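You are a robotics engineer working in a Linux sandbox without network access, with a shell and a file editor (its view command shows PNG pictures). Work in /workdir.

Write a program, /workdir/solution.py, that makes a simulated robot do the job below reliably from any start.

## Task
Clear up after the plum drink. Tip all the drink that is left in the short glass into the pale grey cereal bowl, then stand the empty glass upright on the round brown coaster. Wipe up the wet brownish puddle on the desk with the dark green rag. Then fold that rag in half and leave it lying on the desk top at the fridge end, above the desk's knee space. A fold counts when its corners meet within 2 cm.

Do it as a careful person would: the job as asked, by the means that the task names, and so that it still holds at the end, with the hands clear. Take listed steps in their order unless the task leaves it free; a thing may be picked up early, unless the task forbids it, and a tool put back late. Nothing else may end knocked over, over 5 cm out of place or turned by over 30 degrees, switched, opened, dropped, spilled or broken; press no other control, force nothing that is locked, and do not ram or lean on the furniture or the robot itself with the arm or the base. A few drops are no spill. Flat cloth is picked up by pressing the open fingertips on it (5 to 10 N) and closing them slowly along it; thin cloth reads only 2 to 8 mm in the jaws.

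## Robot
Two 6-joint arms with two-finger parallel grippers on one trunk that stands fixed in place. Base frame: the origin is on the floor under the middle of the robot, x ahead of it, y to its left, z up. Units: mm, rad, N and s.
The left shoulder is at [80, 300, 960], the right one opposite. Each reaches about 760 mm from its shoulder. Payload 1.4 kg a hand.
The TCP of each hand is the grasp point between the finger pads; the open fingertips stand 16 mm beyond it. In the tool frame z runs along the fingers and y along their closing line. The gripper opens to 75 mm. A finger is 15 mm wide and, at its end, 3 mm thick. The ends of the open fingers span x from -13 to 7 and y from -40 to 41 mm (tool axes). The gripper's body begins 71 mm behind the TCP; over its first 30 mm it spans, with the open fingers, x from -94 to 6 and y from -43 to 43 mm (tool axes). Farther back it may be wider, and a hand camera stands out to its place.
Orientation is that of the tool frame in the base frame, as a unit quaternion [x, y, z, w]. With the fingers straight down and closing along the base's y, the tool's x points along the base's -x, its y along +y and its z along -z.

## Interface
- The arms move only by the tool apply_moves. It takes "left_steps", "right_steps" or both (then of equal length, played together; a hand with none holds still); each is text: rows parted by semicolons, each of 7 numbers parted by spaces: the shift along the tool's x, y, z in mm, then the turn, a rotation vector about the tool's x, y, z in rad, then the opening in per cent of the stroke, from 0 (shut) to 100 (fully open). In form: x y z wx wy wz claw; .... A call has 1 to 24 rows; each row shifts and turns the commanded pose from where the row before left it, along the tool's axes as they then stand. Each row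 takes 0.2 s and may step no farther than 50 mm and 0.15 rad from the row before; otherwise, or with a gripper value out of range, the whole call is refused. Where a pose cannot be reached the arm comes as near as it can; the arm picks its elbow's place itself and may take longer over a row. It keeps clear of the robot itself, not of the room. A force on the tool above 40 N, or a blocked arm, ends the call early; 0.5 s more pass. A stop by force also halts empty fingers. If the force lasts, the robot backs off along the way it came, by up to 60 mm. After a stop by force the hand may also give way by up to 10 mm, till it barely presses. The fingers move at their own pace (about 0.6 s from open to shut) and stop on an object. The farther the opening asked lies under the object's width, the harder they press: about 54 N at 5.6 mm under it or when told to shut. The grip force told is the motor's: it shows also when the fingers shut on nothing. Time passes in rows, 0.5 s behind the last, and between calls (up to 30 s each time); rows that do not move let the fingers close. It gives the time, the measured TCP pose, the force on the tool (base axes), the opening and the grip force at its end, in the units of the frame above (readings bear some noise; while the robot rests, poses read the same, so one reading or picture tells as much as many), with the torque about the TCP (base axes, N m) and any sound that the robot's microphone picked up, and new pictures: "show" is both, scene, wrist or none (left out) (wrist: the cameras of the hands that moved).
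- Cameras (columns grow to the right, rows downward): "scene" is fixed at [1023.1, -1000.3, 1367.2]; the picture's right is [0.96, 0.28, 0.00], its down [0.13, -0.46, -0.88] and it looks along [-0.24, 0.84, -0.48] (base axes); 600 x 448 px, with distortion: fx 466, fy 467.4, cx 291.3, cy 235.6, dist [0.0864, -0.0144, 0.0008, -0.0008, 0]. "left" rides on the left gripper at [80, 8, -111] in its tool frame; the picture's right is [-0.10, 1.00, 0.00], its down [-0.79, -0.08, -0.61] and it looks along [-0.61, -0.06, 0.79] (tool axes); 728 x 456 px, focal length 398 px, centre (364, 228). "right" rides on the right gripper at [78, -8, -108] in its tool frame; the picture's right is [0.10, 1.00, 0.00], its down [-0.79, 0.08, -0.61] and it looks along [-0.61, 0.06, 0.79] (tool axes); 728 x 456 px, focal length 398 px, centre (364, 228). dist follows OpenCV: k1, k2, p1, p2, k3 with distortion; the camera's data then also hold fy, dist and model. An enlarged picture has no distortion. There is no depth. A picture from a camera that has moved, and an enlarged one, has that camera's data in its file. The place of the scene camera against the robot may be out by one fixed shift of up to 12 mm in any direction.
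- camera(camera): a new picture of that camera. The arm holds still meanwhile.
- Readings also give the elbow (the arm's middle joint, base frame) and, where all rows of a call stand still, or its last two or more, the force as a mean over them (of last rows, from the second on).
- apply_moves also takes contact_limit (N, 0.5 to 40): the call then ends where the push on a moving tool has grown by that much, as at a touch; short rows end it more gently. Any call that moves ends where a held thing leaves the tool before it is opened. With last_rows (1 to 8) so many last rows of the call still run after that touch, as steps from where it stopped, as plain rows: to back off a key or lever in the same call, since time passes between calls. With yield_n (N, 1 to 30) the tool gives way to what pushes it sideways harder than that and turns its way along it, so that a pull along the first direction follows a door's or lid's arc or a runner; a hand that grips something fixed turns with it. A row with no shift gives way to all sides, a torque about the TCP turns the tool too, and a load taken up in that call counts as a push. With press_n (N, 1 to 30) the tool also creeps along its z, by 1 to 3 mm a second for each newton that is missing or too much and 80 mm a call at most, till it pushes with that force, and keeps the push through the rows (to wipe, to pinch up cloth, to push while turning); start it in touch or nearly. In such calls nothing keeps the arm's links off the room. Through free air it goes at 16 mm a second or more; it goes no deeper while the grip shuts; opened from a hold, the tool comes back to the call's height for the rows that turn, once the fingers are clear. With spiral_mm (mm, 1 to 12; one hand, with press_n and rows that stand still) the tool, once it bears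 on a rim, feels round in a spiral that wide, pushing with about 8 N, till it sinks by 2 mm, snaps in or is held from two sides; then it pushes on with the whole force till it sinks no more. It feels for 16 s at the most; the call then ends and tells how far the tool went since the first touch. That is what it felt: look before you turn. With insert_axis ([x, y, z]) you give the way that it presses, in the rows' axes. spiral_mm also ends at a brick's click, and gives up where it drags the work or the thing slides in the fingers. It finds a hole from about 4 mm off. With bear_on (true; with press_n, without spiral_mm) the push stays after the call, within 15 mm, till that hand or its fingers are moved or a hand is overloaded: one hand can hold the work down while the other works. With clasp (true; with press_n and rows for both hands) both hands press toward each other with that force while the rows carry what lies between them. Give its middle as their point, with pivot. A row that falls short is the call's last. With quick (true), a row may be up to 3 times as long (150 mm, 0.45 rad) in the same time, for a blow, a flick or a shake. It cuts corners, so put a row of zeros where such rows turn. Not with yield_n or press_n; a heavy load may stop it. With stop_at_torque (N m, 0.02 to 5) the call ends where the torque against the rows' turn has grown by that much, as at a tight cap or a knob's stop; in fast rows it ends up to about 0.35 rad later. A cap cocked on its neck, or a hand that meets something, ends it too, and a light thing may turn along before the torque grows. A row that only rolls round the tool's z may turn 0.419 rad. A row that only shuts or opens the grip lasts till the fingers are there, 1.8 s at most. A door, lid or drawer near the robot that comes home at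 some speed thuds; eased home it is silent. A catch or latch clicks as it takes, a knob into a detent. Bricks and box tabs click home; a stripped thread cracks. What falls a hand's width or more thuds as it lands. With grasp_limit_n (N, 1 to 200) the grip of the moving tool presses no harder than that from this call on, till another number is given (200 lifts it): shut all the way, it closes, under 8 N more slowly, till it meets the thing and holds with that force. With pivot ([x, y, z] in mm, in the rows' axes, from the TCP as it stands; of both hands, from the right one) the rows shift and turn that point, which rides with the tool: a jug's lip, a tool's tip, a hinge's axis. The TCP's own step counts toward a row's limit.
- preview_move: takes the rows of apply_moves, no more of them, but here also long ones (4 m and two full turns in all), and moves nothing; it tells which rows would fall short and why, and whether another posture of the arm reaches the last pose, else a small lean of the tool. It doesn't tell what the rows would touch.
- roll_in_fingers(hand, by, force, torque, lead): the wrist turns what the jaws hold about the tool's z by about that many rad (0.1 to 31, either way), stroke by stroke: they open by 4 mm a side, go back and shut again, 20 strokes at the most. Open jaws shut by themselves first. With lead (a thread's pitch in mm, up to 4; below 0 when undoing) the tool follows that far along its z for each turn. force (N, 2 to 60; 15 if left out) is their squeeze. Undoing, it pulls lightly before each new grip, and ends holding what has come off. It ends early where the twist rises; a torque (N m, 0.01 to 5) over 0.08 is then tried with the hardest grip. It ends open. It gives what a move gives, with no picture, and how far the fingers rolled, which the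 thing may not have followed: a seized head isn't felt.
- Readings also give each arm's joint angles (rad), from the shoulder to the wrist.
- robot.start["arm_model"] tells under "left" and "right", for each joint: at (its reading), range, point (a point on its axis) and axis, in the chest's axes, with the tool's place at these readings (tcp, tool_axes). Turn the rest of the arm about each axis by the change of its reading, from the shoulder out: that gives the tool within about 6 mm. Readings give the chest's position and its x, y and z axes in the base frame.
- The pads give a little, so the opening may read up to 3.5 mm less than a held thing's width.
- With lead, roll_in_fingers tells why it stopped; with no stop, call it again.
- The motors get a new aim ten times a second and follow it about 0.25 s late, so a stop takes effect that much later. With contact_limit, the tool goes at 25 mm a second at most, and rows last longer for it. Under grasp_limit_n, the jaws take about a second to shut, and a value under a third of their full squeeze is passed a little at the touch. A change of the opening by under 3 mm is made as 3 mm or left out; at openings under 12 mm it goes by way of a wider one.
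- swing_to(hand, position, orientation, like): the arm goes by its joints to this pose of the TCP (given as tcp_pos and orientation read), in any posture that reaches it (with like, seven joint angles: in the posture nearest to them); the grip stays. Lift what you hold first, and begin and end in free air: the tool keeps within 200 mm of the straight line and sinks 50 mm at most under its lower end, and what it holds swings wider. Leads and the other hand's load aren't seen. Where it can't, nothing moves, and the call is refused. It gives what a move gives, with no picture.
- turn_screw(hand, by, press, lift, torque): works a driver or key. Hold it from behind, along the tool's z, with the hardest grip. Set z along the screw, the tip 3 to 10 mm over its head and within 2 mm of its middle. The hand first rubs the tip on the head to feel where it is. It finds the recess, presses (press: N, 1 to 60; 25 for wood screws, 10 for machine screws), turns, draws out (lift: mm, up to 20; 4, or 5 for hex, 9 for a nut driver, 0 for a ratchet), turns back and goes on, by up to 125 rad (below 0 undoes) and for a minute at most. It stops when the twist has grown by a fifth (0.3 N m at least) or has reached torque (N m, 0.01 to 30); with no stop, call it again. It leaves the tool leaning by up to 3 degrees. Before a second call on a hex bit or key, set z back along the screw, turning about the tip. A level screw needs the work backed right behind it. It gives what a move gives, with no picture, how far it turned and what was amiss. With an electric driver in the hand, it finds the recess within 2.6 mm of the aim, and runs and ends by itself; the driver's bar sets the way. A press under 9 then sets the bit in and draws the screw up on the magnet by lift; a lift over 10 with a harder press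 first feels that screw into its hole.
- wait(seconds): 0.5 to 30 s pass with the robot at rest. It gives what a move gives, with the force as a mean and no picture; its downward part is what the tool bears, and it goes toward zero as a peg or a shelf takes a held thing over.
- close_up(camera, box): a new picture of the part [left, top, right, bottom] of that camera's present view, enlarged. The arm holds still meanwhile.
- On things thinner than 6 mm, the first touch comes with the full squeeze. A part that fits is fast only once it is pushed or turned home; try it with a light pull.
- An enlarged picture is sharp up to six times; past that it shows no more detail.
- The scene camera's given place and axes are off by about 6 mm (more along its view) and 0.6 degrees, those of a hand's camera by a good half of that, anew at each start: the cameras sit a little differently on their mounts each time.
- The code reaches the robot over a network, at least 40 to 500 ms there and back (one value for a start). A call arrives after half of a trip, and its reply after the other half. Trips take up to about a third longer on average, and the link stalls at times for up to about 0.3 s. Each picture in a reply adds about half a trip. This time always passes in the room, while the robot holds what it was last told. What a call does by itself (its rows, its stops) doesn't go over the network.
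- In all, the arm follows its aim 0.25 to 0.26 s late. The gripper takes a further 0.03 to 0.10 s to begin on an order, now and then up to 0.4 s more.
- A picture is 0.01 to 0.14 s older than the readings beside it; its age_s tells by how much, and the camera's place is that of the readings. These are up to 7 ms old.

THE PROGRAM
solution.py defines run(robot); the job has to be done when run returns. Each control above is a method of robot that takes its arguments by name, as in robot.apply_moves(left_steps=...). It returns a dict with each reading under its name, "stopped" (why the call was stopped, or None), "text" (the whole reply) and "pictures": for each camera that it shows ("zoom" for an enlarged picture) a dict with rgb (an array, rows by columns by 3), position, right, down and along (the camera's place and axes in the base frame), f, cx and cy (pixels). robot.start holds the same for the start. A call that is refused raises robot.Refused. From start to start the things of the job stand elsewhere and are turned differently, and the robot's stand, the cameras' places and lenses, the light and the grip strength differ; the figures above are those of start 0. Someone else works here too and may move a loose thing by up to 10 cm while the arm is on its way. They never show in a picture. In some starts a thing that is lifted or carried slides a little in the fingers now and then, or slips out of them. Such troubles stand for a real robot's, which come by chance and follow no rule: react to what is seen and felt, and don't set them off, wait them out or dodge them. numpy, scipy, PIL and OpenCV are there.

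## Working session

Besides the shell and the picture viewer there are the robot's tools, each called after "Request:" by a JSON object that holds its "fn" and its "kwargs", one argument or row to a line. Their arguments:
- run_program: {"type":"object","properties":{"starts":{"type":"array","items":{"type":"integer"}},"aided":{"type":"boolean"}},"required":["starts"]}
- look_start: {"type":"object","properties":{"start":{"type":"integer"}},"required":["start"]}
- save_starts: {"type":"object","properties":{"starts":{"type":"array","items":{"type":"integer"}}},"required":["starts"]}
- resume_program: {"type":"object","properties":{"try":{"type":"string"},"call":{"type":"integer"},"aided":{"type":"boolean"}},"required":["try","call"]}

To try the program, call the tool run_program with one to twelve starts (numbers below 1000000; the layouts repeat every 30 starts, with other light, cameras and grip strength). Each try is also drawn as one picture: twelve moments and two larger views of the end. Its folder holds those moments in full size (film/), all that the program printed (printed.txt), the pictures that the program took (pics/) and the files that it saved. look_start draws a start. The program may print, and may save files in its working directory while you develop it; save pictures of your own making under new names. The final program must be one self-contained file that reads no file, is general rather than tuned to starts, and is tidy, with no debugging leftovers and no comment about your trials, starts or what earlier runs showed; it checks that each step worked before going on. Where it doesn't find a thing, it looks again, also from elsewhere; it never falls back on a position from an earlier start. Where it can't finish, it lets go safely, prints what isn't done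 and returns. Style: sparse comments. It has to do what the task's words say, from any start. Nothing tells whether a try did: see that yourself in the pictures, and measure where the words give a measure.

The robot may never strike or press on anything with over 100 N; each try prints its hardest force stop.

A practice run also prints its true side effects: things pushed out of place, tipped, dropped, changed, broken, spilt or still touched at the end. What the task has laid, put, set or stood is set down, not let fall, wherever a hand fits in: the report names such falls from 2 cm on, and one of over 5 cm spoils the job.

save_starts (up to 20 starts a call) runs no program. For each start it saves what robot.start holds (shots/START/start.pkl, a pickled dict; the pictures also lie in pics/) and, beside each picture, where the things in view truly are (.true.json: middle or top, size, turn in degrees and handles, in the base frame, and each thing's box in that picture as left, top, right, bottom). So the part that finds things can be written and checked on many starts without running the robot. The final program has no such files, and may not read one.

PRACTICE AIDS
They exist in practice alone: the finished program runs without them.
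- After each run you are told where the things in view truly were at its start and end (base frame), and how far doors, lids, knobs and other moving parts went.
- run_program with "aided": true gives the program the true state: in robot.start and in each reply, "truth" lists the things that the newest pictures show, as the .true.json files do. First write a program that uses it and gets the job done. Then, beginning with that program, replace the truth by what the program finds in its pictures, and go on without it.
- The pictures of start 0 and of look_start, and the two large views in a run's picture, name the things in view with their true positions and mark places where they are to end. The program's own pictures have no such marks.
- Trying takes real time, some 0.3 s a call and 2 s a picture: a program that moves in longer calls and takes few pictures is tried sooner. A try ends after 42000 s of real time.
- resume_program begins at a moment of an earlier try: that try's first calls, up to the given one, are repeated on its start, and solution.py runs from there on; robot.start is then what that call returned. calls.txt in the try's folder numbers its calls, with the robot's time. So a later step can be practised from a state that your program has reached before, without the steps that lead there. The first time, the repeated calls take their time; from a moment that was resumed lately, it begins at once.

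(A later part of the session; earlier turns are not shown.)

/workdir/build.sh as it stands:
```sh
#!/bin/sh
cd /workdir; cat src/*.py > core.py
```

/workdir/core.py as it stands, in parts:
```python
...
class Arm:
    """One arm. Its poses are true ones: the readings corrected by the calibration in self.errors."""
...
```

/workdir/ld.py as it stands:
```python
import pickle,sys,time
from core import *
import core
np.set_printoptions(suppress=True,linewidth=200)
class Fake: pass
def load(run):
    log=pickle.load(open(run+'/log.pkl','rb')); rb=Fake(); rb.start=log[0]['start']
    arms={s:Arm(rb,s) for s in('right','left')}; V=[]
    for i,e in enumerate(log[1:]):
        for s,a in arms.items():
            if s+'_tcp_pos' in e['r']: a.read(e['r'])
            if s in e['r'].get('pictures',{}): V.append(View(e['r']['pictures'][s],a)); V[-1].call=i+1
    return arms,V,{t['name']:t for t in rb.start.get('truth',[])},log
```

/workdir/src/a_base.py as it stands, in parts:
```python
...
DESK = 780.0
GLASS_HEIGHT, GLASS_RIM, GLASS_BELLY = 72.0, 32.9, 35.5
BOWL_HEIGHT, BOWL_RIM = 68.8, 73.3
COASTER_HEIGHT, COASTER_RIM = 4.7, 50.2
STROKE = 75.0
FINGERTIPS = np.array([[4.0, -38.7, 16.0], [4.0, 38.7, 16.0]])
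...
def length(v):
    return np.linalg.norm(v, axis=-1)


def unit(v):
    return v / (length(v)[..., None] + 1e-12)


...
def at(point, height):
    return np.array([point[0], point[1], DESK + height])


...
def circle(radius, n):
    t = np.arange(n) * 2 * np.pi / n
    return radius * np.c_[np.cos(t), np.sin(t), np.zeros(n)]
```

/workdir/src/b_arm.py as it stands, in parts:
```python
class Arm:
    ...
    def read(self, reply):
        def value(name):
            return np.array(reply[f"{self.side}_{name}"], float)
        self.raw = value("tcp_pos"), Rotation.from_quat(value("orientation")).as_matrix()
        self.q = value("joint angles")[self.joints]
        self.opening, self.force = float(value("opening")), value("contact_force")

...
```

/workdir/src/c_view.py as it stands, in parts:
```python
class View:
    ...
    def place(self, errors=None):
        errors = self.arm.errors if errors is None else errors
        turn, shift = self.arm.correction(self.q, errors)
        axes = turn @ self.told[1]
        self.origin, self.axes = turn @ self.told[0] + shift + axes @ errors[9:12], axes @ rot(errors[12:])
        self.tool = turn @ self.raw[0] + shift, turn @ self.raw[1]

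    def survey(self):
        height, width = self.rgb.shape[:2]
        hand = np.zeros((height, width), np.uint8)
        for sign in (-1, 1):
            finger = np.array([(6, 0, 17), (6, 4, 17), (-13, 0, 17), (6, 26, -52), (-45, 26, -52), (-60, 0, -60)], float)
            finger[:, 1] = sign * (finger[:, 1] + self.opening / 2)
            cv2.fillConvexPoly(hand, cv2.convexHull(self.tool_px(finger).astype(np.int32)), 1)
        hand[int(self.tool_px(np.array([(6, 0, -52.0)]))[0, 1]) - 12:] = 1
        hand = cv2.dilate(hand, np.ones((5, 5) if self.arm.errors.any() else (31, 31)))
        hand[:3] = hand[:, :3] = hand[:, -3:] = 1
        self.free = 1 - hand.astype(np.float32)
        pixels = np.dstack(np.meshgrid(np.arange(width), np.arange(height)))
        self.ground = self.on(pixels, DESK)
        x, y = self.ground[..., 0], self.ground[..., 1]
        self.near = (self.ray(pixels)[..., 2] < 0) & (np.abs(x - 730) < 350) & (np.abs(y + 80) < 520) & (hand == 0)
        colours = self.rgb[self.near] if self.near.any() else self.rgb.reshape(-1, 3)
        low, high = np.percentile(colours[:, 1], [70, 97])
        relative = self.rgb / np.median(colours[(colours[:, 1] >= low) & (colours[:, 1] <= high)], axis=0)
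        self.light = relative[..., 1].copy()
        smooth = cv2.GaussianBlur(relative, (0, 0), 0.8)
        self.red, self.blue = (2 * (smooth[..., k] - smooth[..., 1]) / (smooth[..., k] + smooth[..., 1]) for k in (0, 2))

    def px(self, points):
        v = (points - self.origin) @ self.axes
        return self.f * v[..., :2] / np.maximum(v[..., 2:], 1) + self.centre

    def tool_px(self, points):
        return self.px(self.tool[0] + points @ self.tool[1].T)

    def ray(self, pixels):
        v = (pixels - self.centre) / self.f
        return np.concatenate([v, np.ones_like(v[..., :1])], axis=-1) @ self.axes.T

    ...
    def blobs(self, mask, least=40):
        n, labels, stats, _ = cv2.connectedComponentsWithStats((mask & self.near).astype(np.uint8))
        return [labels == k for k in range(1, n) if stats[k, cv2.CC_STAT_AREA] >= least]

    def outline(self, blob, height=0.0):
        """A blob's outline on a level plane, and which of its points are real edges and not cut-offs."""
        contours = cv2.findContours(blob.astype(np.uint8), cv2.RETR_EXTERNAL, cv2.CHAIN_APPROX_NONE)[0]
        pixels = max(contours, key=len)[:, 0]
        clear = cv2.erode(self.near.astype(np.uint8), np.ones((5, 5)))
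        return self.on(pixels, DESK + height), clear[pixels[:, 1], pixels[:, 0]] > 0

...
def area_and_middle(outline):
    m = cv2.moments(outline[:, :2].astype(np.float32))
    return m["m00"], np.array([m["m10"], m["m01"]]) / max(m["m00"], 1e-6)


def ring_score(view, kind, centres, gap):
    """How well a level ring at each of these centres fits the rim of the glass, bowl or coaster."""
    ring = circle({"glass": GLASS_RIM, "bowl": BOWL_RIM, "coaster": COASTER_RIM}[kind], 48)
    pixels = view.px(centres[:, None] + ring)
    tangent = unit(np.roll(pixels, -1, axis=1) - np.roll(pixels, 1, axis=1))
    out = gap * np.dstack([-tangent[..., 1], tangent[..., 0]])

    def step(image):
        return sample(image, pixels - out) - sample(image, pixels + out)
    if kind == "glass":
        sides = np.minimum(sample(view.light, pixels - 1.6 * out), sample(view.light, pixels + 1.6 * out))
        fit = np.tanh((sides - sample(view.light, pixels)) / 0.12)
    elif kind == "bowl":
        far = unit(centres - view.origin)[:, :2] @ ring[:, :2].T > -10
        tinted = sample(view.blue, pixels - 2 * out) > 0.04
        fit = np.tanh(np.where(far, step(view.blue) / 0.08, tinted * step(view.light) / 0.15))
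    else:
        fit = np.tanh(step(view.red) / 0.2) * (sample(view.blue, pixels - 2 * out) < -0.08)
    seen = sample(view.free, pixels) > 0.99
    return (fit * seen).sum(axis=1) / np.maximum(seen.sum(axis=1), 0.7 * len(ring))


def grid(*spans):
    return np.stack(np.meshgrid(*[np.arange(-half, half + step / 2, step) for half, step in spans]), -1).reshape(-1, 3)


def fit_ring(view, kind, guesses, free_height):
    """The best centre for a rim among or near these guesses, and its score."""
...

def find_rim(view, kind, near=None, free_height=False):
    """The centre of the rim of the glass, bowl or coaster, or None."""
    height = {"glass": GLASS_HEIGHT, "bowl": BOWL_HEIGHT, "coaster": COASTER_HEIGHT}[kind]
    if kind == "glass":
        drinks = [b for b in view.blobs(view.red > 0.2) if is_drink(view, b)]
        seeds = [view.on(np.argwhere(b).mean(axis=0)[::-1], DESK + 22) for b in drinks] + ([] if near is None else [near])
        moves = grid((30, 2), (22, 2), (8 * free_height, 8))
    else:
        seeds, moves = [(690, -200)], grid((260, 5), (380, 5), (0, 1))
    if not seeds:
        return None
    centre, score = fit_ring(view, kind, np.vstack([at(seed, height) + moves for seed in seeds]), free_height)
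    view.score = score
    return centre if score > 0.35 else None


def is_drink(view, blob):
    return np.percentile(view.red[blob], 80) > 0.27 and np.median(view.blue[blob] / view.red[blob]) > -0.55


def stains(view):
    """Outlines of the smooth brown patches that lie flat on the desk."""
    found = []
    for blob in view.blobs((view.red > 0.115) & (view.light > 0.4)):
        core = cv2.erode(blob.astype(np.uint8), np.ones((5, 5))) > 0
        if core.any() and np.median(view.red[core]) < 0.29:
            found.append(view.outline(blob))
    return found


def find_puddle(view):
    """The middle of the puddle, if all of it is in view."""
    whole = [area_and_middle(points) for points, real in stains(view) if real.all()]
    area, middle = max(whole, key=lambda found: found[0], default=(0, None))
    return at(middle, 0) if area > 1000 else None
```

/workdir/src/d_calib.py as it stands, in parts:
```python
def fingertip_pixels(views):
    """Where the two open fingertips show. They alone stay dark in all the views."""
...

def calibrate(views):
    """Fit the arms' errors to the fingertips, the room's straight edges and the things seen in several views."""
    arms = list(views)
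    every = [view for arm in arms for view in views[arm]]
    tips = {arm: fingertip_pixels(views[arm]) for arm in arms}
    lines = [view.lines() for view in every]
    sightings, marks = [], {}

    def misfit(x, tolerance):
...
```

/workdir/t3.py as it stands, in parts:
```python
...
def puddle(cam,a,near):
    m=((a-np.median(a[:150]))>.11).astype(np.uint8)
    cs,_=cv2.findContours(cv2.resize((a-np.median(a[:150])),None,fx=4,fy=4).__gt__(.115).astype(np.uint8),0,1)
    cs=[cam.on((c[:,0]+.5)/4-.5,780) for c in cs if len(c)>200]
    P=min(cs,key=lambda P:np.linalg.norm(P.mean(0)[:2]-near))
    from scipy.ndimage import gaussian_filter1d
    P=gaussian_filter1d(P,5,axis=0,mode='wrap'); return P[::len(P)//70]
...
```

View /workdir/v/a.png

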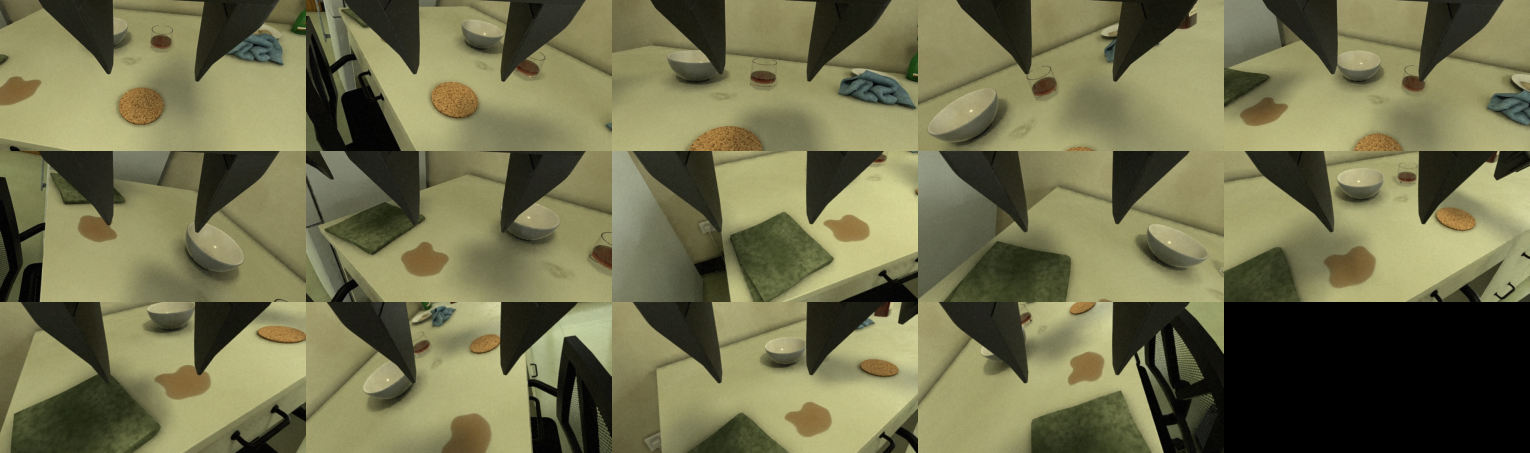

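```bash
cd /workdir; python3 - <<'E'
s=open('src/c_view.py').read()
s=s[:s.index('def find_rim')]+'''def find_rim(view, kind, near=None, free_height=False):
    """The centre of the rim of the glass, bowl or coaster, or None."""
    if kind == "bowl":
        seeds, moves = [(690, -150)], grid((230, 5), (350, 5), (0, 1))
    else:
        seeds = [outline.mean(axis=0) for outline, _ in brown_patches(view)[kind]] + ([] if near is None else [near])
        moves = grid((32, 2), (26, 2), (8 * free_height, 8)) if kind == "glass" else grid((45, 3), (45, 3), (0, 1))
    if not seeds:
        return None
    centre, score = fit_ring(view, kind, np.vstack([at(seed, HEIGHTS[kind]) + moves for seed in seeds]), free_height)
    view.score = score
    return centre if score > 0.5 else None


def brown_patches(view):
    """Outlines of the drink in the glass, of the coaster and of the puddle."""
    patches = {"glass": [], "coaster": [], "puddle": []}
    grain = view.light / cv2.GaussianBlur(view.light, (0, 0), 2.5)
    for blob in view.blobs(view.red > 0.105, least=100):
        core = cv2.erode(blob.astype(np.uint8), np.ones((5, 5))) > 0
        if core.sum() < 20:
            continue
        red, blue, light = (np.median(channel[core]) for channel in (view.red, view.blue, view.light))
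        if light < 0.45 and red > 0.22 and blue > -0.85 * red:
            patches["glass"].append(view.outline(blob, HEIGHTS["drink"]))
        elif red > 0.235 and np.std(grain[core]) > 0.035:
            patches["coaster"].append(view.outline(blob, HEIGHTS["coaster"]))
        elif light > 0.3 and blue < -0.6 * red:
            patches["puddle"].append(view.outline(blob))
    return patches


def find_patch(view, kind):
    """The middle of a brown patch, if all of it is in view."""
    whole = [(*area_and_middle(outline), outline[0, 2]) for outline, real in brown_patches(view)[kind] if real.mean() > 0.97]
    area, middle, z = max(whole, key=lambda found: found[0], default=(0, None, 0))
    return np.r_[middle, z] if area > 1000 else None

'''
s=s.replace('''circle({"glass": GLASS_RIM, "bowl": BOWL_RIM, "coaster": COASTER_RIM}[kind], 48)''','circle(RADII[kind], 48)')
s=s.replace("(6, 26, -52), (-45, 26, -52), (-60, 0, -60)]","(6, 25, -56), (-30, 25, -56), (-55, 0, -60)]").replace("hand[int(self.tool_px(np.array([(6, 0, -52.0)]))[0, 1]) - 12:] = 1","hand[int(self.tool_px(np.array([(6, 0, -56.0)]))[0, 1]) - 12:] = 1")
s=s.replace('''        contours = cv2.findContours(blob.astype(np.uint8), cv2.RETR_EXTERNAL, cv2.CHAIN_APPROX_NONE)[0]
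        pixels = max(contours, key=len)[:, 0]
''','''        contours = cv2.findContours(blob.astype(np.uint8), cv2.RETR_EXTERNAL, cv2.CHAIN_APPROX_NONE)[0]
        pixels = max(contours, key=len)[:, 0]
''')
open('src/c_view.py','w').write(s)
s=open('src/a_base.py').read()
s=s.replace('''GLASS_HEIGHT, GLASS_RIM, GLASS_BELLY = 72.0, 32.9, 35.5
BOWL_HEIGHT, BOWL_RIM = 68.8, 73.3
COASTER_HEIGHT, COASTER_RIM = 4.7, 50.2
''','''HEIGHTS = {"glass": 72.0, "bowl": 68.8, "coaster": 4.7, "drink": 24.0}
RADII = {"glass": 32.9, "bowl": 73.3, "coaster": 50.2}
''')
open('src/a_base.py','w').write(s)
s=open('src/d_calib.py').read()
s=s[:s.index('def calibrate')]+'''def sightings(view, rough):
    """What a view shows: (thing, height, pixel, its tolerance, distance or None)."""
    found = []
    for name in ("puddle", "coaster", "glass") if rough else ("puddle",):
        spot = find_patch(view, name)
        if spot is not None:
            found.append((name, spot, view.px(spot), 4.0 if name == "glass" else 1.0, None))
    for name in () if rough else RADII:
        spot = find_rim(view, name, free_height=True)
        if spot is not None:
            found.append((name, at(spot, HEIGHTS[name]), view.px(spot), 1.0, length(spot - view.origin)))
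    return found


def calibrate(views, lock=None):
    """Fit the arms' errors to the fingertips, the room's straight edges and the things seen in several views."""
    arms = list(views)
    every = [view for arm in arms for view in views[arm]]
    tips = {arm: fingertip_pixels(views[arm]) for arm in arms}
    lines = [view.lines() for view in every]
    count = 15 * len(arms)

    def misfit(x, tolerance):
        errors = dict(zip(arms, x[:count].reshape(-1, 15) * Arm.SPREAD))
        spots = {name: mark + np.r_[shift, 0] for (name, mark), shift in zip(marks.items(), x[count:].reshape(-1, 2))}
        if lock: spots.update({k: np.r_[v[:2], spots[k][2]] for k, v in lock.items() if k in spots})
        terms = []
        for view, ends, things in zip(every, lines, seen):
            view.place(errors[view.arm])
            normals = unit(np.cross(view.ray(ends[:, 0]), view.ray(ends[:, 1])))
            skew = normals[np.arange(len(ends)), np.abs(normals).argmin(axis=1)]
            terms.append(skew * length(ends[:, 0] - ends[:, 1]))
            for name, _, pixel, slack, distance in things:
                terms.append((view.px(spots[name]) - pixel) / slack)
                if distance:
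                    terms.append([(length(spots[name] - view.origin) / distance - 1) / 0.012])
        terms = np.concatenate(terms) / tolerance
        terms = np.sign(terms) * np.sqrt(2 * np.log1p(terms ** 2 / 2)) * min(tolerance, 2)
        ends = [(views[arm][0].tool_px(FINGERTIPS) - tips[arm]).ravel() / TIPW for arm in arms]
        return np.concatenate([terms, *ends, x[:count]])

    for rough, tolerances in ((True, (30, 8, 2)), (False, (4, 1))):
        seen = [sightings(view, rough) for view in every]
        flat = [thing for things in seen for thing in things]
        marks = {name: np.median([thing[1] for thing in flat if thing[0] == name], axis=0) for name, *_ in flat}
        x = np.concatenate([arm.errors / Arm.SPREAD for arm in arms] + [np.zeros(2 * len(marks))])
        for tolerance in tolerances:
            x = least_squares(misfit, x, args=(tolerance,), max_nfev=10).x
        for arm, errors in zip(arms, x[:count].reshape(-1, 15) * Arm.SPREAD):
            arm.errors = errors
        for view in every:
            view.place()
            view.survey()
    return marks, x[count:], tips, flat
TIPW = 0.8

'''
open('src/d_calib.py','w').write(s)
E
./build.sh; cat > t11.py <<'E'
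from ld import *
NM={'glass':'short glass','bowl':'cereal bowl','coaster':'coaster'}
for s in (1,5,9,10,13,16,25,38):
    arms,V,T,log=load(f'runs/007_start{s}'); t=time.time(); core.TIPW=1000
    views={a:[v for v in V if v.arm is a] for a in arms.values()}
    marks,sh,tips,flat=calibrate(views,{k:np.array(T[n]['centre']) for k,n in NM.items()})
    print(s,round(time.time()-t),{k:sum(f[0]==k for f in flat) for k in marks})
    for a in arms.values():
        v=views[a][0]; d=v.ray(tips[a])@v.tool[1]; o=(v.origin-v.tool[0])@v.tool[1]; P=o+d*(16-o[2])/d[:,2:]
        print('  ',a.side[0],np.round(np.degrees(a.errors[:6]),1),np.round(a.errors[6:12],1),np.round(np.degrees(a.errors[12:]),2),'tips',np.round(P[:,:2].ravel(),1))
E
python3 t11.py
```

```text
1 10 {'glass': 7, 'coaster': 6, 'bowl': 8, 'puddle': 6}
   r [-0.5 -0.2 -0.   0.2 -2.2  0.8] [ 3.3 -3.6 -1.6 -0.2 -3.2 -4.9] [-0.17 -0.34 -0.25] tips [  5.  -38.9   5.5  42.1]
   l [-0.1  0.   0.   4.   0.3 -1.5] [10.6  2.8 -1.2  1.8  1.8 -2.5] [-0.01 -0.16 -0.15] tips [  2.1 -39.6   2.4  40.7]
5 9 {'puddle': 9, 'glass': 5, 'bowl': 7, 'coaster': 4}
   r [-0.4 -0.1  0.   0.6 -2.1  0.5] [ 6.1 -2.9  2.1  2.7  0.5 -1.3] [-0.19  0.07 -0.02] tips [  9.1 -39.    9.   40.5]
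   l [0.1 0.2 0.  3.9 1.3 3.5] [10.4  4.3 -0.4 -0.2  0.8  1.2] [0.04 0.16 0.07] tips [  2.1 -39.3   2.6  41.2]
9 8 {'glass': 4, 'bowl': 11, 'coaster': 5, 'puddle': 4}
   r [ 0.2  0.   0.2  3.5  0.7 -0.3] [15.4  1.9 -0.1 -1.4  1.4  1.1] [0.05 0.23 0.21] tips [  6.2 -40.5   6.   39.6]
   l [-0.4  0.1  0.1  2.  -1.5 -1.2] [ 9.4  4.2 -1.9  0.6 -0.8  0.3] [-0.12 -0.06 -0.05] tips [  3.6 -40.7   3.8  40.2]
10 8 {'glass': 4, 'bowl': 9, 'coaster': 5, 'puddle': 7}
   r [ 0.2 -0.1  0.2  3.7  2.   4.5] [17.8  2.1 -2.9  1.8 -2.3  1.9] [-0.31 -0.14 -0.08] tips [  5.2 -40.    5.   41.2]
   l [-0.3 -0.  -0.  -1.2 -4.3 -1.3] [-4.1 18.1  2.4  3.6  0.4 -8.5] [0.06 0.13 0.02] tips [  4.4 -41.5   4.4  41.5]
13 9 {'glass': 6, 'coaster': 9, 'bowl': 10, 'puddle': 5}
   r [ 0.2 -0.2 -0.   2.   0.1  2.3] [ 9.6 -2.  -3.6 -1.1 -2.5  4.5] [-0.11 -0.12 -0.02] tips [  5.5 -41.5   5.5  39.8]
   l [-0.4  0.   0.1  5.6 -0.8 -1.9] [22.5  1.5 -0.8  1.6 -2.6 -1.3] [ 0.03 -0.19 -0.16] tips [  4.6 -41.7   5.   39. ]
16 8 {'glass': 11, 'bowl': 11, 'coaster': 8, 'puddle': 5}
   r [-0.4 -0.2 -0.1 -1.  -1.3 -1.8] [-4.3  0.4  1.1 -1.5 -1.2  0.4] [-0.66 -0.35 -0.26] tips [  6.3 -38.8   6.2  40.5]
   l [ 0.1  0.2  0.4  1.3 -0.6  0.8] [ 8.4  3.5  0.2  1.8  2.6 -4.5] [0.   0.11 0.02] tips [  2.6 -41.8   2.9  40.8]
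25 10 {'glass': 5, 'bowl': 7, 'coaster': 5, 'puddle': 5}
   r [ 0.3 -0.1  0.  -1.6  1.5  0.3] [-4.3  3.2  0.8  2.5 -0.7 -5.8] [-0.   -0.23 -0.24] tips [  6.2 -39.4   5.9  41.1]
   l [-0.1 -0.   0.   2.2 -0.4 -2.8] [5.1 3.1 0.3 1.6 1.1 2.3] [ 0.16 -0.11 -0.08] tips [  3.  -39.1   3.9  42.9]
38 10 {'glass': 4, 'coaster': 7, 'bowl': 9, 'puddle': 6}
   r [-0.2 -0.1  0.1  0.4 -0.5 -3.2] [ 1.5  0.7  1.9 -0.1  0.3 -3.2] [-0.26  0.07  0.  ] tips [  6.8 -39.1   6.9  39.9]
   l [ 0.3  0.1 -0.   1.2  3.4 -3.1] [ 1.7 -8.7  1.1  0.7  1.3  1.2] [0.24 0.02 0.05] tips [  4.5 -41.2   4.5  39.6]
```

```bash
cd /workdir && ls && cat src/a_base.py src/b_arm.py
```

```text
__pycache__
build.sh
core.py
dev.py
exp.py
kin.py
ld.py
mont.py
pics
runs
shots
show.py
solution.py
src
start0
t1.py
t10.py
t11.py
t2.py
t3.py
t4.py
t5.py
t6.py
t7.py
t8.py
t9.py
tab.py
v
vis.py
"""Pour the drink into the bowl, stand the glass on the coaster, wipe the puddle and fold the rag."""
import cv2
import numpy as np
from scipy.optimize import least_squares
from scipy.spatial.transform import Rotation

# Lengths are in mm. The arms are calibrated so that the desk top lies at DESK.
DESK = 780.0
HEIGHTS = {"glass": 72.0, "bowl": 68.8, "coaster": 4.7, "drink": 24.0}
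RADII = {"glass": 32.9, "bowl": 73.3, "coaster": 50.2}
STROKE = 75.0
FINGERTIPS = np.array([[4.0, -38.7, 16.0], [4.0, 38.7, 16.0]])
UP = np.array([0.0, 0.0, 1.0])


class Unfinished(Exception):
    pass


def rot(v):
    return Rotation.from_rotvec(v).as_matrix()


def rotvec(R):
    return Rotation.from_matrix(R).as_rotvec()


def orthonormal(M):
    u, _, vt = np.linalg.svd(M)
    return u @ vt


def length(v):
    return np.linalg.norm(v, axis=-1)


def unit(v):
    return v / (length(v)[..., None] + 1e-12)


def level(degrees):
    return np.array([np.cos(np.radians(degrees)), np.sin(np.radians(degrees)), 0.0])


def bearing(v):
    return np.degrees(np.arctan2(v[1], v[0]))


def at(point, height):
    return np.array([point[0], point[1], DESK + height])


def aim(heading, pitch, roll=0.0):
    """Tool axes for fingers that point along heading and pitch below the level, in degrees."""
    z = level(heading) * np.cos(np.radians(pitch)) - UP * np.sin(np.radians(pitch))
    y = level(heading + 90)
    return np.c_[np.cross(y, z), y, z] @ rot(UP * np.radians(roll))


def circle(radius, n):
    t = np.arange(n) * 2 * np.pi / n
    return radius * np.c_[np.cos(t), np.sin(t), np.zeros(n)]


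class Arm:
    """One arm. Its poses are true ones: the readings corrected by the calibration in self.errors."""

    # joint offsets, base shift, camera shift and camera turn
    SPREAD = np.r_[np.radians([0.4, 0.3, 0.4, 3, 3, 3]), 10, 10, 10, 3.5, 3.5, 6, np.radians([0.35] * 3)]

    def __init__(self, robot, side):
        self.robot, self.side = robot, side
        start = robot.start
        model = start["arm_model"][side]
        chest, origin = np.array(start["chest axes"]).T, np.array(start["chest position"])
        self.joints = [i for i, axis in enumerate(model["axis"]) if any(axis)]
        self.zero = np.array(model["at"])[self.joints]
        self.limits = np.array(model["range"])[self.joints].T
        self.points = np.array(model["point"])[self.joints] @ chest.T + origin
        self.axes = unit(np.array(model["axis"])[self.joints] @ chest.T)
        self.tcp = chest @ model["tcp"] + origin
        self.tool = orthonormal(chest @ np.array(model["tool_axes"]).T)
        self.errors = np.zeros(15)
        self.read(start)
        self.sent = self.raw
        self.claw = min(self.opening, STROKE)

    def read(self, reply):
        def value(name):
            return np.array(reply[f"{self.side}_{name}"], float)
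        self.raw = value("tcp_pos"), Rotation.from_quat(value("orientation")).as_matrix()
        self.q = value("joint angles")[self.joints]
        self.opening, self.force = float(value("opening")), value("contact_force")

    def forward(self, q):
        R, t, points, axes = np.eye(3), np.zeros(3), [], []
        for point, axis, turn in zip(self.points, self.axes, rot(self.axes * (q - self.zero)[:, None])):
            points.append(R @ point + t)
            axes.append(R @ axis)
            t, R = t + R @ (point - turn @ point), R @ turn
        return R @ self.tcp + t, R @ self.tool, np.array(points), np.array(axes)

    def solve(self, p, R, q=None, margin=0.03):
        """Joint readings for a true pose, and how far they fall short of it."""
        q = (self.q if q is None else q).copy()
        for _ in range(40):
            here, turned, points, axes = self.forward(q + self.errors[:6])
            miss = np.r_[p - self.errors[6:9] - here, 200 * rotvec(R @ turned.T)]
            J = np.vstack([np.cross(axes, here - points).T, 200 * axes.T])
            step = np.linalg.solve(J.T @ J + 30 * np.eye(6), J.T @ miss)
            last, q = q, np.clip(q + step / max(1, np.abs(step).max() / 0.4),
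                                 self.limits[0] + margin, self.limits[1] - margin)
            if np.abs(q - last).max() < 1e-4:
                break
        return q, length(miss)

    def reaches(self, poses):
        q = self.q
        for p, R, *_ in poses:
            q, short = self.solve(p, R, q)
            if short > 2:
                return False
        return True

    def correction(self, q, errors=None):
        """The turn and shift that take a pose as read to the true one."""
        errors = self.errors if errors is None else errors
        read, true = self.forward(q), self.forward(q + errors[:6])
        turn = true[1] @ read[1].T
        return turn, true[0] + errors[6:9] - turn @ read[0]

    def true(self, raw):
        turn, shift = self.correction(self.q)
        return turn @ raw[0] + shift, turn @ raw[1]

    @property
    def pose(self):
        return self.true(self.raw)

    @property
    def target(self):
        return self.true(self.sent)

    def rows(self, poses, step, turn):
        """Rows through true poses (p, R) or (p, R, opening), each with the command that it ends at."""
        rows, q, (p, R), claw = [], self.q, self.sent, self.claw
        for goal, axes, *opening in poses:
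            q = self.solve(goal, axes, q)[0]
            fix, shift = self.correction(q)
            way, spin = fix.T @ (goal - shift) - p, rotvec(R.T @ fix.T @ axes)
            n = int(max(length(way) / step, length(spin) / turn)) + 1
            claws = np.linspace(claw, opening[0] if opening else claw, n + 1)[1:]
            for claw in claws:
                row = np.r_[R.T @ way / n, spin / n, np.clip(100 * claw / STROKE, 0, 100)]
                p, R = p + way / n, R @ rot(spin / n)
                rows.append((" ".join(f"{x:.4f}" for x in row), (p, R), claw))
        return rows

    def follow(self, poses, step=30.0, turn=0.1, rest=0, **options):
        return play({self: self.rows(poses, step, turn)}, rest, **options)

    def go(self, p, R, *opening, **options):
        return self.follow([(p, R, *opening)], **options)

    def look(self):
        return View(self.robot.camera(camera=self.side)["pictures"][self.side], self)


def play(plan, rest=0, **options):
    """Play the rows of one or both arms together. Gives the reason for a stop, or None."""
    count = max(map(len, plan.values())) + rest
    for arm, rows in plan.items():
        _, sent, claw = rows[-1] if rows else (None, arm.sent, arm.claw)
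        rows += [(f"0 0 0 0 0 0 {np.clip(100 * claw / STROKE, 0, 100):.4f}", sent, claw)] * (count - len(rows))
    for first in range(0, count, 24):
        parts = {arm: rows[first:first + 24] for arm, rows in plan.items()}
        steps = {f"{arm.side}_steps": ";".join(row[0] for row in rows) for arm, rows in parts.items()}
        reply = next(iter(plan)).robot.apply_moves(**steps, **options)
        for arm, rows in parts.items():
            arm.read(reply)
            _, arm.sent, arm.claw = rows[-1]
            if reply["stopped"]:
                arm.sent = arm.raw
        if reply["stopped"]:
            return reply["stopped"]
    return None
```

```bash
cd /workdir && cat src/c_view.py src/d_calib.py
```

```text
class View:
    """A hand camera's picture, with colours relative to those of the desk top."""

    def __init__(self, picture, arm):
        self.arm, self.q, self.raw, self.opening = arm, arm.q, arm.raw, arm.opening
        self.told = (np.array(picture["position"], float),
                     orthonormal(np.c_[picture["right"], picture["down"], picture["along"]]))
        self.f, self.centre = picture["f"], np.array([picture["cx"], picture["cy"]]) - 0.5
        self.rgb = cv2.GaussianBlur(picture["rgb"].astype(np.float32), (0, 0), 0.7) + 1
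        self.place()
        self.survey()

    def place(self, errors=None):
        errors = self.arm.errors if errors is None else errors
        turn, shift = self.arm.correction(self.q, errors)
        axes = turn @ self.told[1]
        self.origin, self.axes = turn @ self.told[0] + shift + axes @ errors[9:12], axes @ rot(errors[12:])
        self.tool = turn @ self.raw[0] + shift, turn @ self.raw[1]

    def survey(self):
        height, width = self.rgb.shape[:2]
        hand = np.zeros((height, width), np.uint8)
        for sign in (-1, 1):
            finger = np.array([(6, 0, 17), (6, 4, 17), (-13, 0, 17), (6, 25, -56), (-30, 25, -56), (-55, 0, -60)], float)
            finger[:, 1] = sign * (finger[:, 1] + self.opening / 2)
            cv2.fillConvexPoly(hand, cv2.convexHull(self.tool_px(finger).astype(np.int32)), 1)
        hand[int(self.tool_px(np.array([(6, 0, -56.0)]))[0, 1]) - 12:] = 1
        hand = cv2.dilate(hand, np.ones((5, 5) if self.arm.errors.any() else (31, 31)))
        hand[:3] = hand[:, :3] = hand[:, -3:] = 1
        self.free = 1 - hand.astype(np.float32)
        pixels = np.dstack(np.meshgrid(np.arange(width), np.arange(height)))
        self.ground = self.on(pixels, DESK)
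        x, y = self.ground[..., 0], self.ground[..., 1]
        self.near = (self.ray(pixels)[..., 2] < 0) & (np.abs(x - 730) < 350) & (np.abs(y + 80) < 520) & (hand == 0)
        colours = self.rgb[self.near] if self.near.any() else self.rgb.reshape(-1, 3)
        low, high = np.percentile(colours[:, 1], [70, 97])
        relative = self.rgb / np.median(colours[(colours[:, 1] >= low) & (colours[:, 1] <= high)], axis=0)
        self.light = relative[..., 1].copy()
        smooth = cv2.GaussianBlur(relative, (0, 0), 0.8)
        self.red, self.blue = (2 * (smooth[..., k] - smooth[..., 1]) / (smooth[..., k] + smooth[..., 1]) for k in (0, 2))

    def px(self, points):
        v = (points - self.origin) @ self.axes
        return self.f * v[..., :2] / np.maximum(v[..., 2:], 1) + self.centre

    def tool_px(self, points):
        return self.px(self.tool[0] + points @ self.tool[1].T)

    def ray(self, pixels):
        v = (pixels - self.centre) / self.f
        return np.concatenate([v, np.ones_like(v[..., :1])], axis=-1) @ self.axes.T

    def on(self, pixels, z):
        ray = self.ray(pixels)
        return self.origin + ray * (z - self.origin[2]) / np.minimum(ray[..., 2:], -1e-3)

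    def blobs(self, mask, least=40):
        n, labels, stats, _ = cv2.connectedComponentsWithStats((mask & self.near).astype(np.uint8))
        return [labels == k for k in range(1, n) if stats[k, cv2.CC_STAT_AREA] >= least]

    def outline(self, blob, height=0.0):
        """A blob's outline on a level plane, and which of its points are real edges and not cut-offs."""
        contours = cv2.findContours(blob.astype(np.uint8), cv2.RETR_EXTERNAL, cv2.CHAIN_APPROX_NONE)[0]
        pixels = max(contours, key=len)[:, 0]
        clear = cv2.erode(self.near.astype(np.uint8), np.ones((5, 5)))
        return self.on(pixels, DESK + height), clear[pixels[:, 1], pixels[:, 0]] > 0

    def lines(self):
        grey = cv2.GaussianBlur(self.light, (0, 0), 0.7)
        grey = np.clip(210 * grey, 0, 255).astype(np.uint8)
        found = cv2.createLineSegmentDetector(0, 0.8, 0.6, 1.0).detect(grey)[0]
        ends = np.zeros((0, 2, 2)) if found is None else found.reshape(-1, 2, 2)
        ends = ends[length(ends[:, 0] - ends[:, 1]) > 70]
        return ends[sample(self.free, ends.mean(axis=1, keepdims=True))[:, 0] > 0.5] if len(ends) else ends


def sample(image, pixels):
    return cv2.remap(image, pixels.astype(np.float32), None, cv2.INTER_LINEAR)


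def area_and_middle(outline):
    m = cv2.moments(outline[:, :2].astype(np.float32))
    return m["m00"], np.array([m["m10"], m["m01"]]) / max(m["m00"], 1e-6)


def ring_score(view, kind, centres, gap):
    """How well a level ring at each of these centres fits the rim of the glass, bowl or coaster."""
    ring = circle(RADII[kind], 48)
    pixels = view.px(centres[:, None] + ring)
    tangent = unit(np.roll(pixels, -1, axis=1) - np.roll(pixels, 1, axis=1))
    out = gap * np.dstack([-tangent[..., 1], tangent[..., 0]])

    def step(image):
        return sample(image, pixels - out) - sample(image, pixels + out)
    if kind == "glass":
        sides = np.minimum(sample(view.light, pixels - 1.6 * out), sample(view.light, pixels + 1.6 * out))
        fit = np.tanh((sides - sample(view.light, pixels)) / 0.12)
    elif kind == "bowl":
        far = unit(centres - view.origin)[:, :2] @ ring[:, :2].T > -10
        tinted = sample(view.blue, pixels - 2 * out) > 0.04
        fit = np.tanh(np.where(far, step(view.blue) / 0.08, tinted * step(view.light) / 0.15))
    else:
        fit = np.tanh(step(view.red) / 0.2) * (sample(view.blue, pixels - 2 * out) < -0.08)
    seen = sample(view.free, pixels) > 0.99
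    return (fit * seen).sum(axis=1) / np.maximum(seen.sum(axis=1), 0.7 * len(ring))


def grid(*spans):
    return np.stack(np.meshgrid(*[np.arange(-half, half + step / 2, step) for half, step in spans]), -1).reshape(-1, 3)


def fit_ring(view, kind, guesses, free_height):
    """The best centre for a rim among or near these guesses, and its score."""
    scores = np.concatenate([ring_score(view, kind, part, 2.2) for part in np.array_split(guesses, len(guesses) // 8000 + 1)])
    centre = guesses[scores.argmax()]
    for size, gap in ((1.5, 2.0), (0.6, 1.6), (0.25, 1.4)):
        along = unit(centre - view.origin)
        across = unit(np.cross(along, UP))
        if free_height:
            moves = grid((4 * size, size), (4 * size, size), (16 * size, 4 * size)) @ np.array([across, np.cross(along, across), along])
        else:
            moves = grid((6 * size, size), (8 * size, size), (0, 1)) @ np.array([across, np.cross(UP, across), UP])
        scores = ring_score(view, kind, centre + moves, gap)
        centre = centre + moves[scores.argmax()]
    return centre, scores.max()


def find_rim(view, kind, near=None, free_height=False):
    """The centre of the rim of the glass, bowl or coaster, or None."""
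    if kind == "bowl":
        seeds, moves = [(690, -150)], grid((230, 5), (350, 5), (0, 1))
    else:
        seeds = [outline.mean(axis=0) for outline, _ in brown_patches(view)[kind]] + ([] if near is None else [near])
        moves = grid((32, 2), (26, 2), (8 * free_height, 8)) if kind == "glass" else grid((45, 3), (45, 3), (0, 1))
    if not seeds:
        return None
    centre, score = fit_ring(view, kind, np.vstack([at(seed, HEIGHTS[kind]) + moves for seed in seeds]), free_height)
    view.score = score
    return centre if score > 0.5 else None


def brown_patches(view):
    """Outlines of the drink in the glass, of the coaster and of the puddle."""
    patches = {"glass": [], "coaster": [], "puddle": []}
    grain = view.light / cv2.GaussianBlur(view.light, (0, 0), 2.5)
    for blob in view.blobs(view.red > 0.105, least=100):
        core = cv2.erode(blob.astype(np.uint8), np.ones((5, 5))) > 0
        if core.sum() < 20:
            continue
        red, blue, light = (np.median(channel[core]) for channel in (view.red, view.blue, view.light))
        if light < 0.45 and red > 0.22 and blue > -0.85 * red:
            patches["glass"].append(view.outline(blob, HEIGHTS["drink"]))
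        elif red > 0.235 and np.std(grain[core]) > 0.035:
            patches["coaster"].append(view.outline(blob, HEIGHTS["coaster"]))
        elif light > 0.3 and blue < -0.6 * red:
            patches["puddle"].append(view.outline(blob))
    return patches


def find_patch(view, kind):
    """The middle of a brown patch, if all of it is in view."""
    whole = [(*area_and_middle(outline), outline[0, 2]) for outline, real in brown_patches(view)[kind] if real.mean() > 0.97]
    area, middle, z = max(whole, key=lambda found: found[0], default=(0, None, 0))
    return np.r_[middle, z] if area > 1000 else None


def fingertip_pixels(views):
    """Where the two open fingertips show. They alone stay dark in all the views."""
    light = np.sort([view.light for view in views], axis=0)[-2]
    expected = views[0].tool_px(FINGERTIPS)
    tips = []
    for u, v in expected.astype(int):
        window = cv2.resize(light[v - 40:v + 50, u - 45:u + 45], None, fx=4, fy=4, interpolation=cv2.INTER_CUBIC)
        limit = (np.percentile(window, 5) + np.percentile(window, 60)) / 2
        _, labels = cv2.connectedComponents((window < limit).astype(np.uint8))
        finger = np.argwhere(labels == np.bincount(labels[-1][labels[-1] > 0], minlength=2).argmax())
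        if not len(finger):
            raise Unfinished("a hand camera does not show the fingertips")
        end = finger[finger[:, 0] <= finger[:, 0].min() + 6]
        tips.append((np.array([end[:, 1].mean(), end[:, 0].min()]) + 0.5) / 4 - 0.5 + [u - 45, v - 40])
    return np.array(tips)


def sightings(view, rough):
    """What a view shows: (thing, height, pixel, its tolerance, distance or None)."""
    found = []
    for name in ("puddle", "coaster", "glass") if rough else ("puddle",):
        spot = find_patch(view, name)
        if spot is not None:
            found.append((name, spot, view.px(spot), 4.0 if name == "glass" else 1.0, None))
    for name in () if rough else RADII:
        spot = find_rim(view, name, free_height=True)
        if spot is not None:
            found.append((name, at(spot, HEIGHTS[name]), view.px(spot), 1.0, length(spot - view.origin)))
    return found


def calibrate(views, lock=None):
    """Fit the arms' errors to the fingertips, the room's straight edges and the things seen in several views."""
    arms = list(views)
    every = [view for arm in arms for view in views[arm]]
    tips = {arm: fingertip_pixels(views[arm]) for arm in arms}
    lines = [view.lines() for view in every]
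    count = 15 * len(arms)

    def misfit(x, tolerance):
        errors = dict(zip(arms, x[:count].reshape(-1, 15) * Arm.SPREAD))
        spots = {name: mark + np.r_[shift, 0] for (name, mark), shift in zip(marks.items(), x[count:].reshape(-1, 2))}
        if lock: spots.update({k: np.r_[v[:2], spots[k][2]] for k, v in lock.items() if k in spots})
        terms = []
        for view, ends, things in zip(every, lines, seen):
            view.place(errors[view.arm])
            normals = unit(np.cross(view.ray(ends[:, 0]), view.ray(ends[:, 1])))
            skew = normals[np.arange(len(ends)), np.abs(normals).argmin(axis=1)]
            terms.append(skew * length(ends[:, 0] - ends[:, 1]))
            for name, _, pixel, slack, distance in things:
                terms.append((view.px(spots[name]) - pixel) / slack)
                if distance:
                    terms.append([(length(spots[name] - view.origin) / distance - 1) / 0.012])
        terms = np.concatenate(terms) / tolerance
        terms = np.sign(terms) * np.sqrt(2 * np.log1p(terms ** 2 / 2)) * min(tolerance, 2)
        ends = [(views[arm][0].tool_px(FINGERTIPS) - tips[arm]).ravel() / TIPW for arm in arms]
        return np.concatenate([terms, *ends, x[:count]])

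    for rough, tolerances in ((True, (30, 8, 2)), (False, (4, 1))):
        seen = [sightings(view, rough) for view in every]
        flat = [thing for things in seen for thing in things]
        marks = {name: np.median([thing[1] for thing in flat if thing[0] == name], axis=0) for name, *_ in flat}
        x = np.concatenate([arm.errors / Arm.SPREAD for arm in arms] + [np.zeros(2 * len(marks))])
        for tolerance in tolerances:
            x = least_squares(misfit, x, args=(tolerance,), max_nfev=10).x
        for arm, errors in zip(arms, x[:count].reshape(-1, 15) * Arm.SPREAD):
            arm.errors = errors
        for view in every:
            view.place()
            view.survey()
    return marks, x[count:], tips, flat
TIPW = 0.8
```

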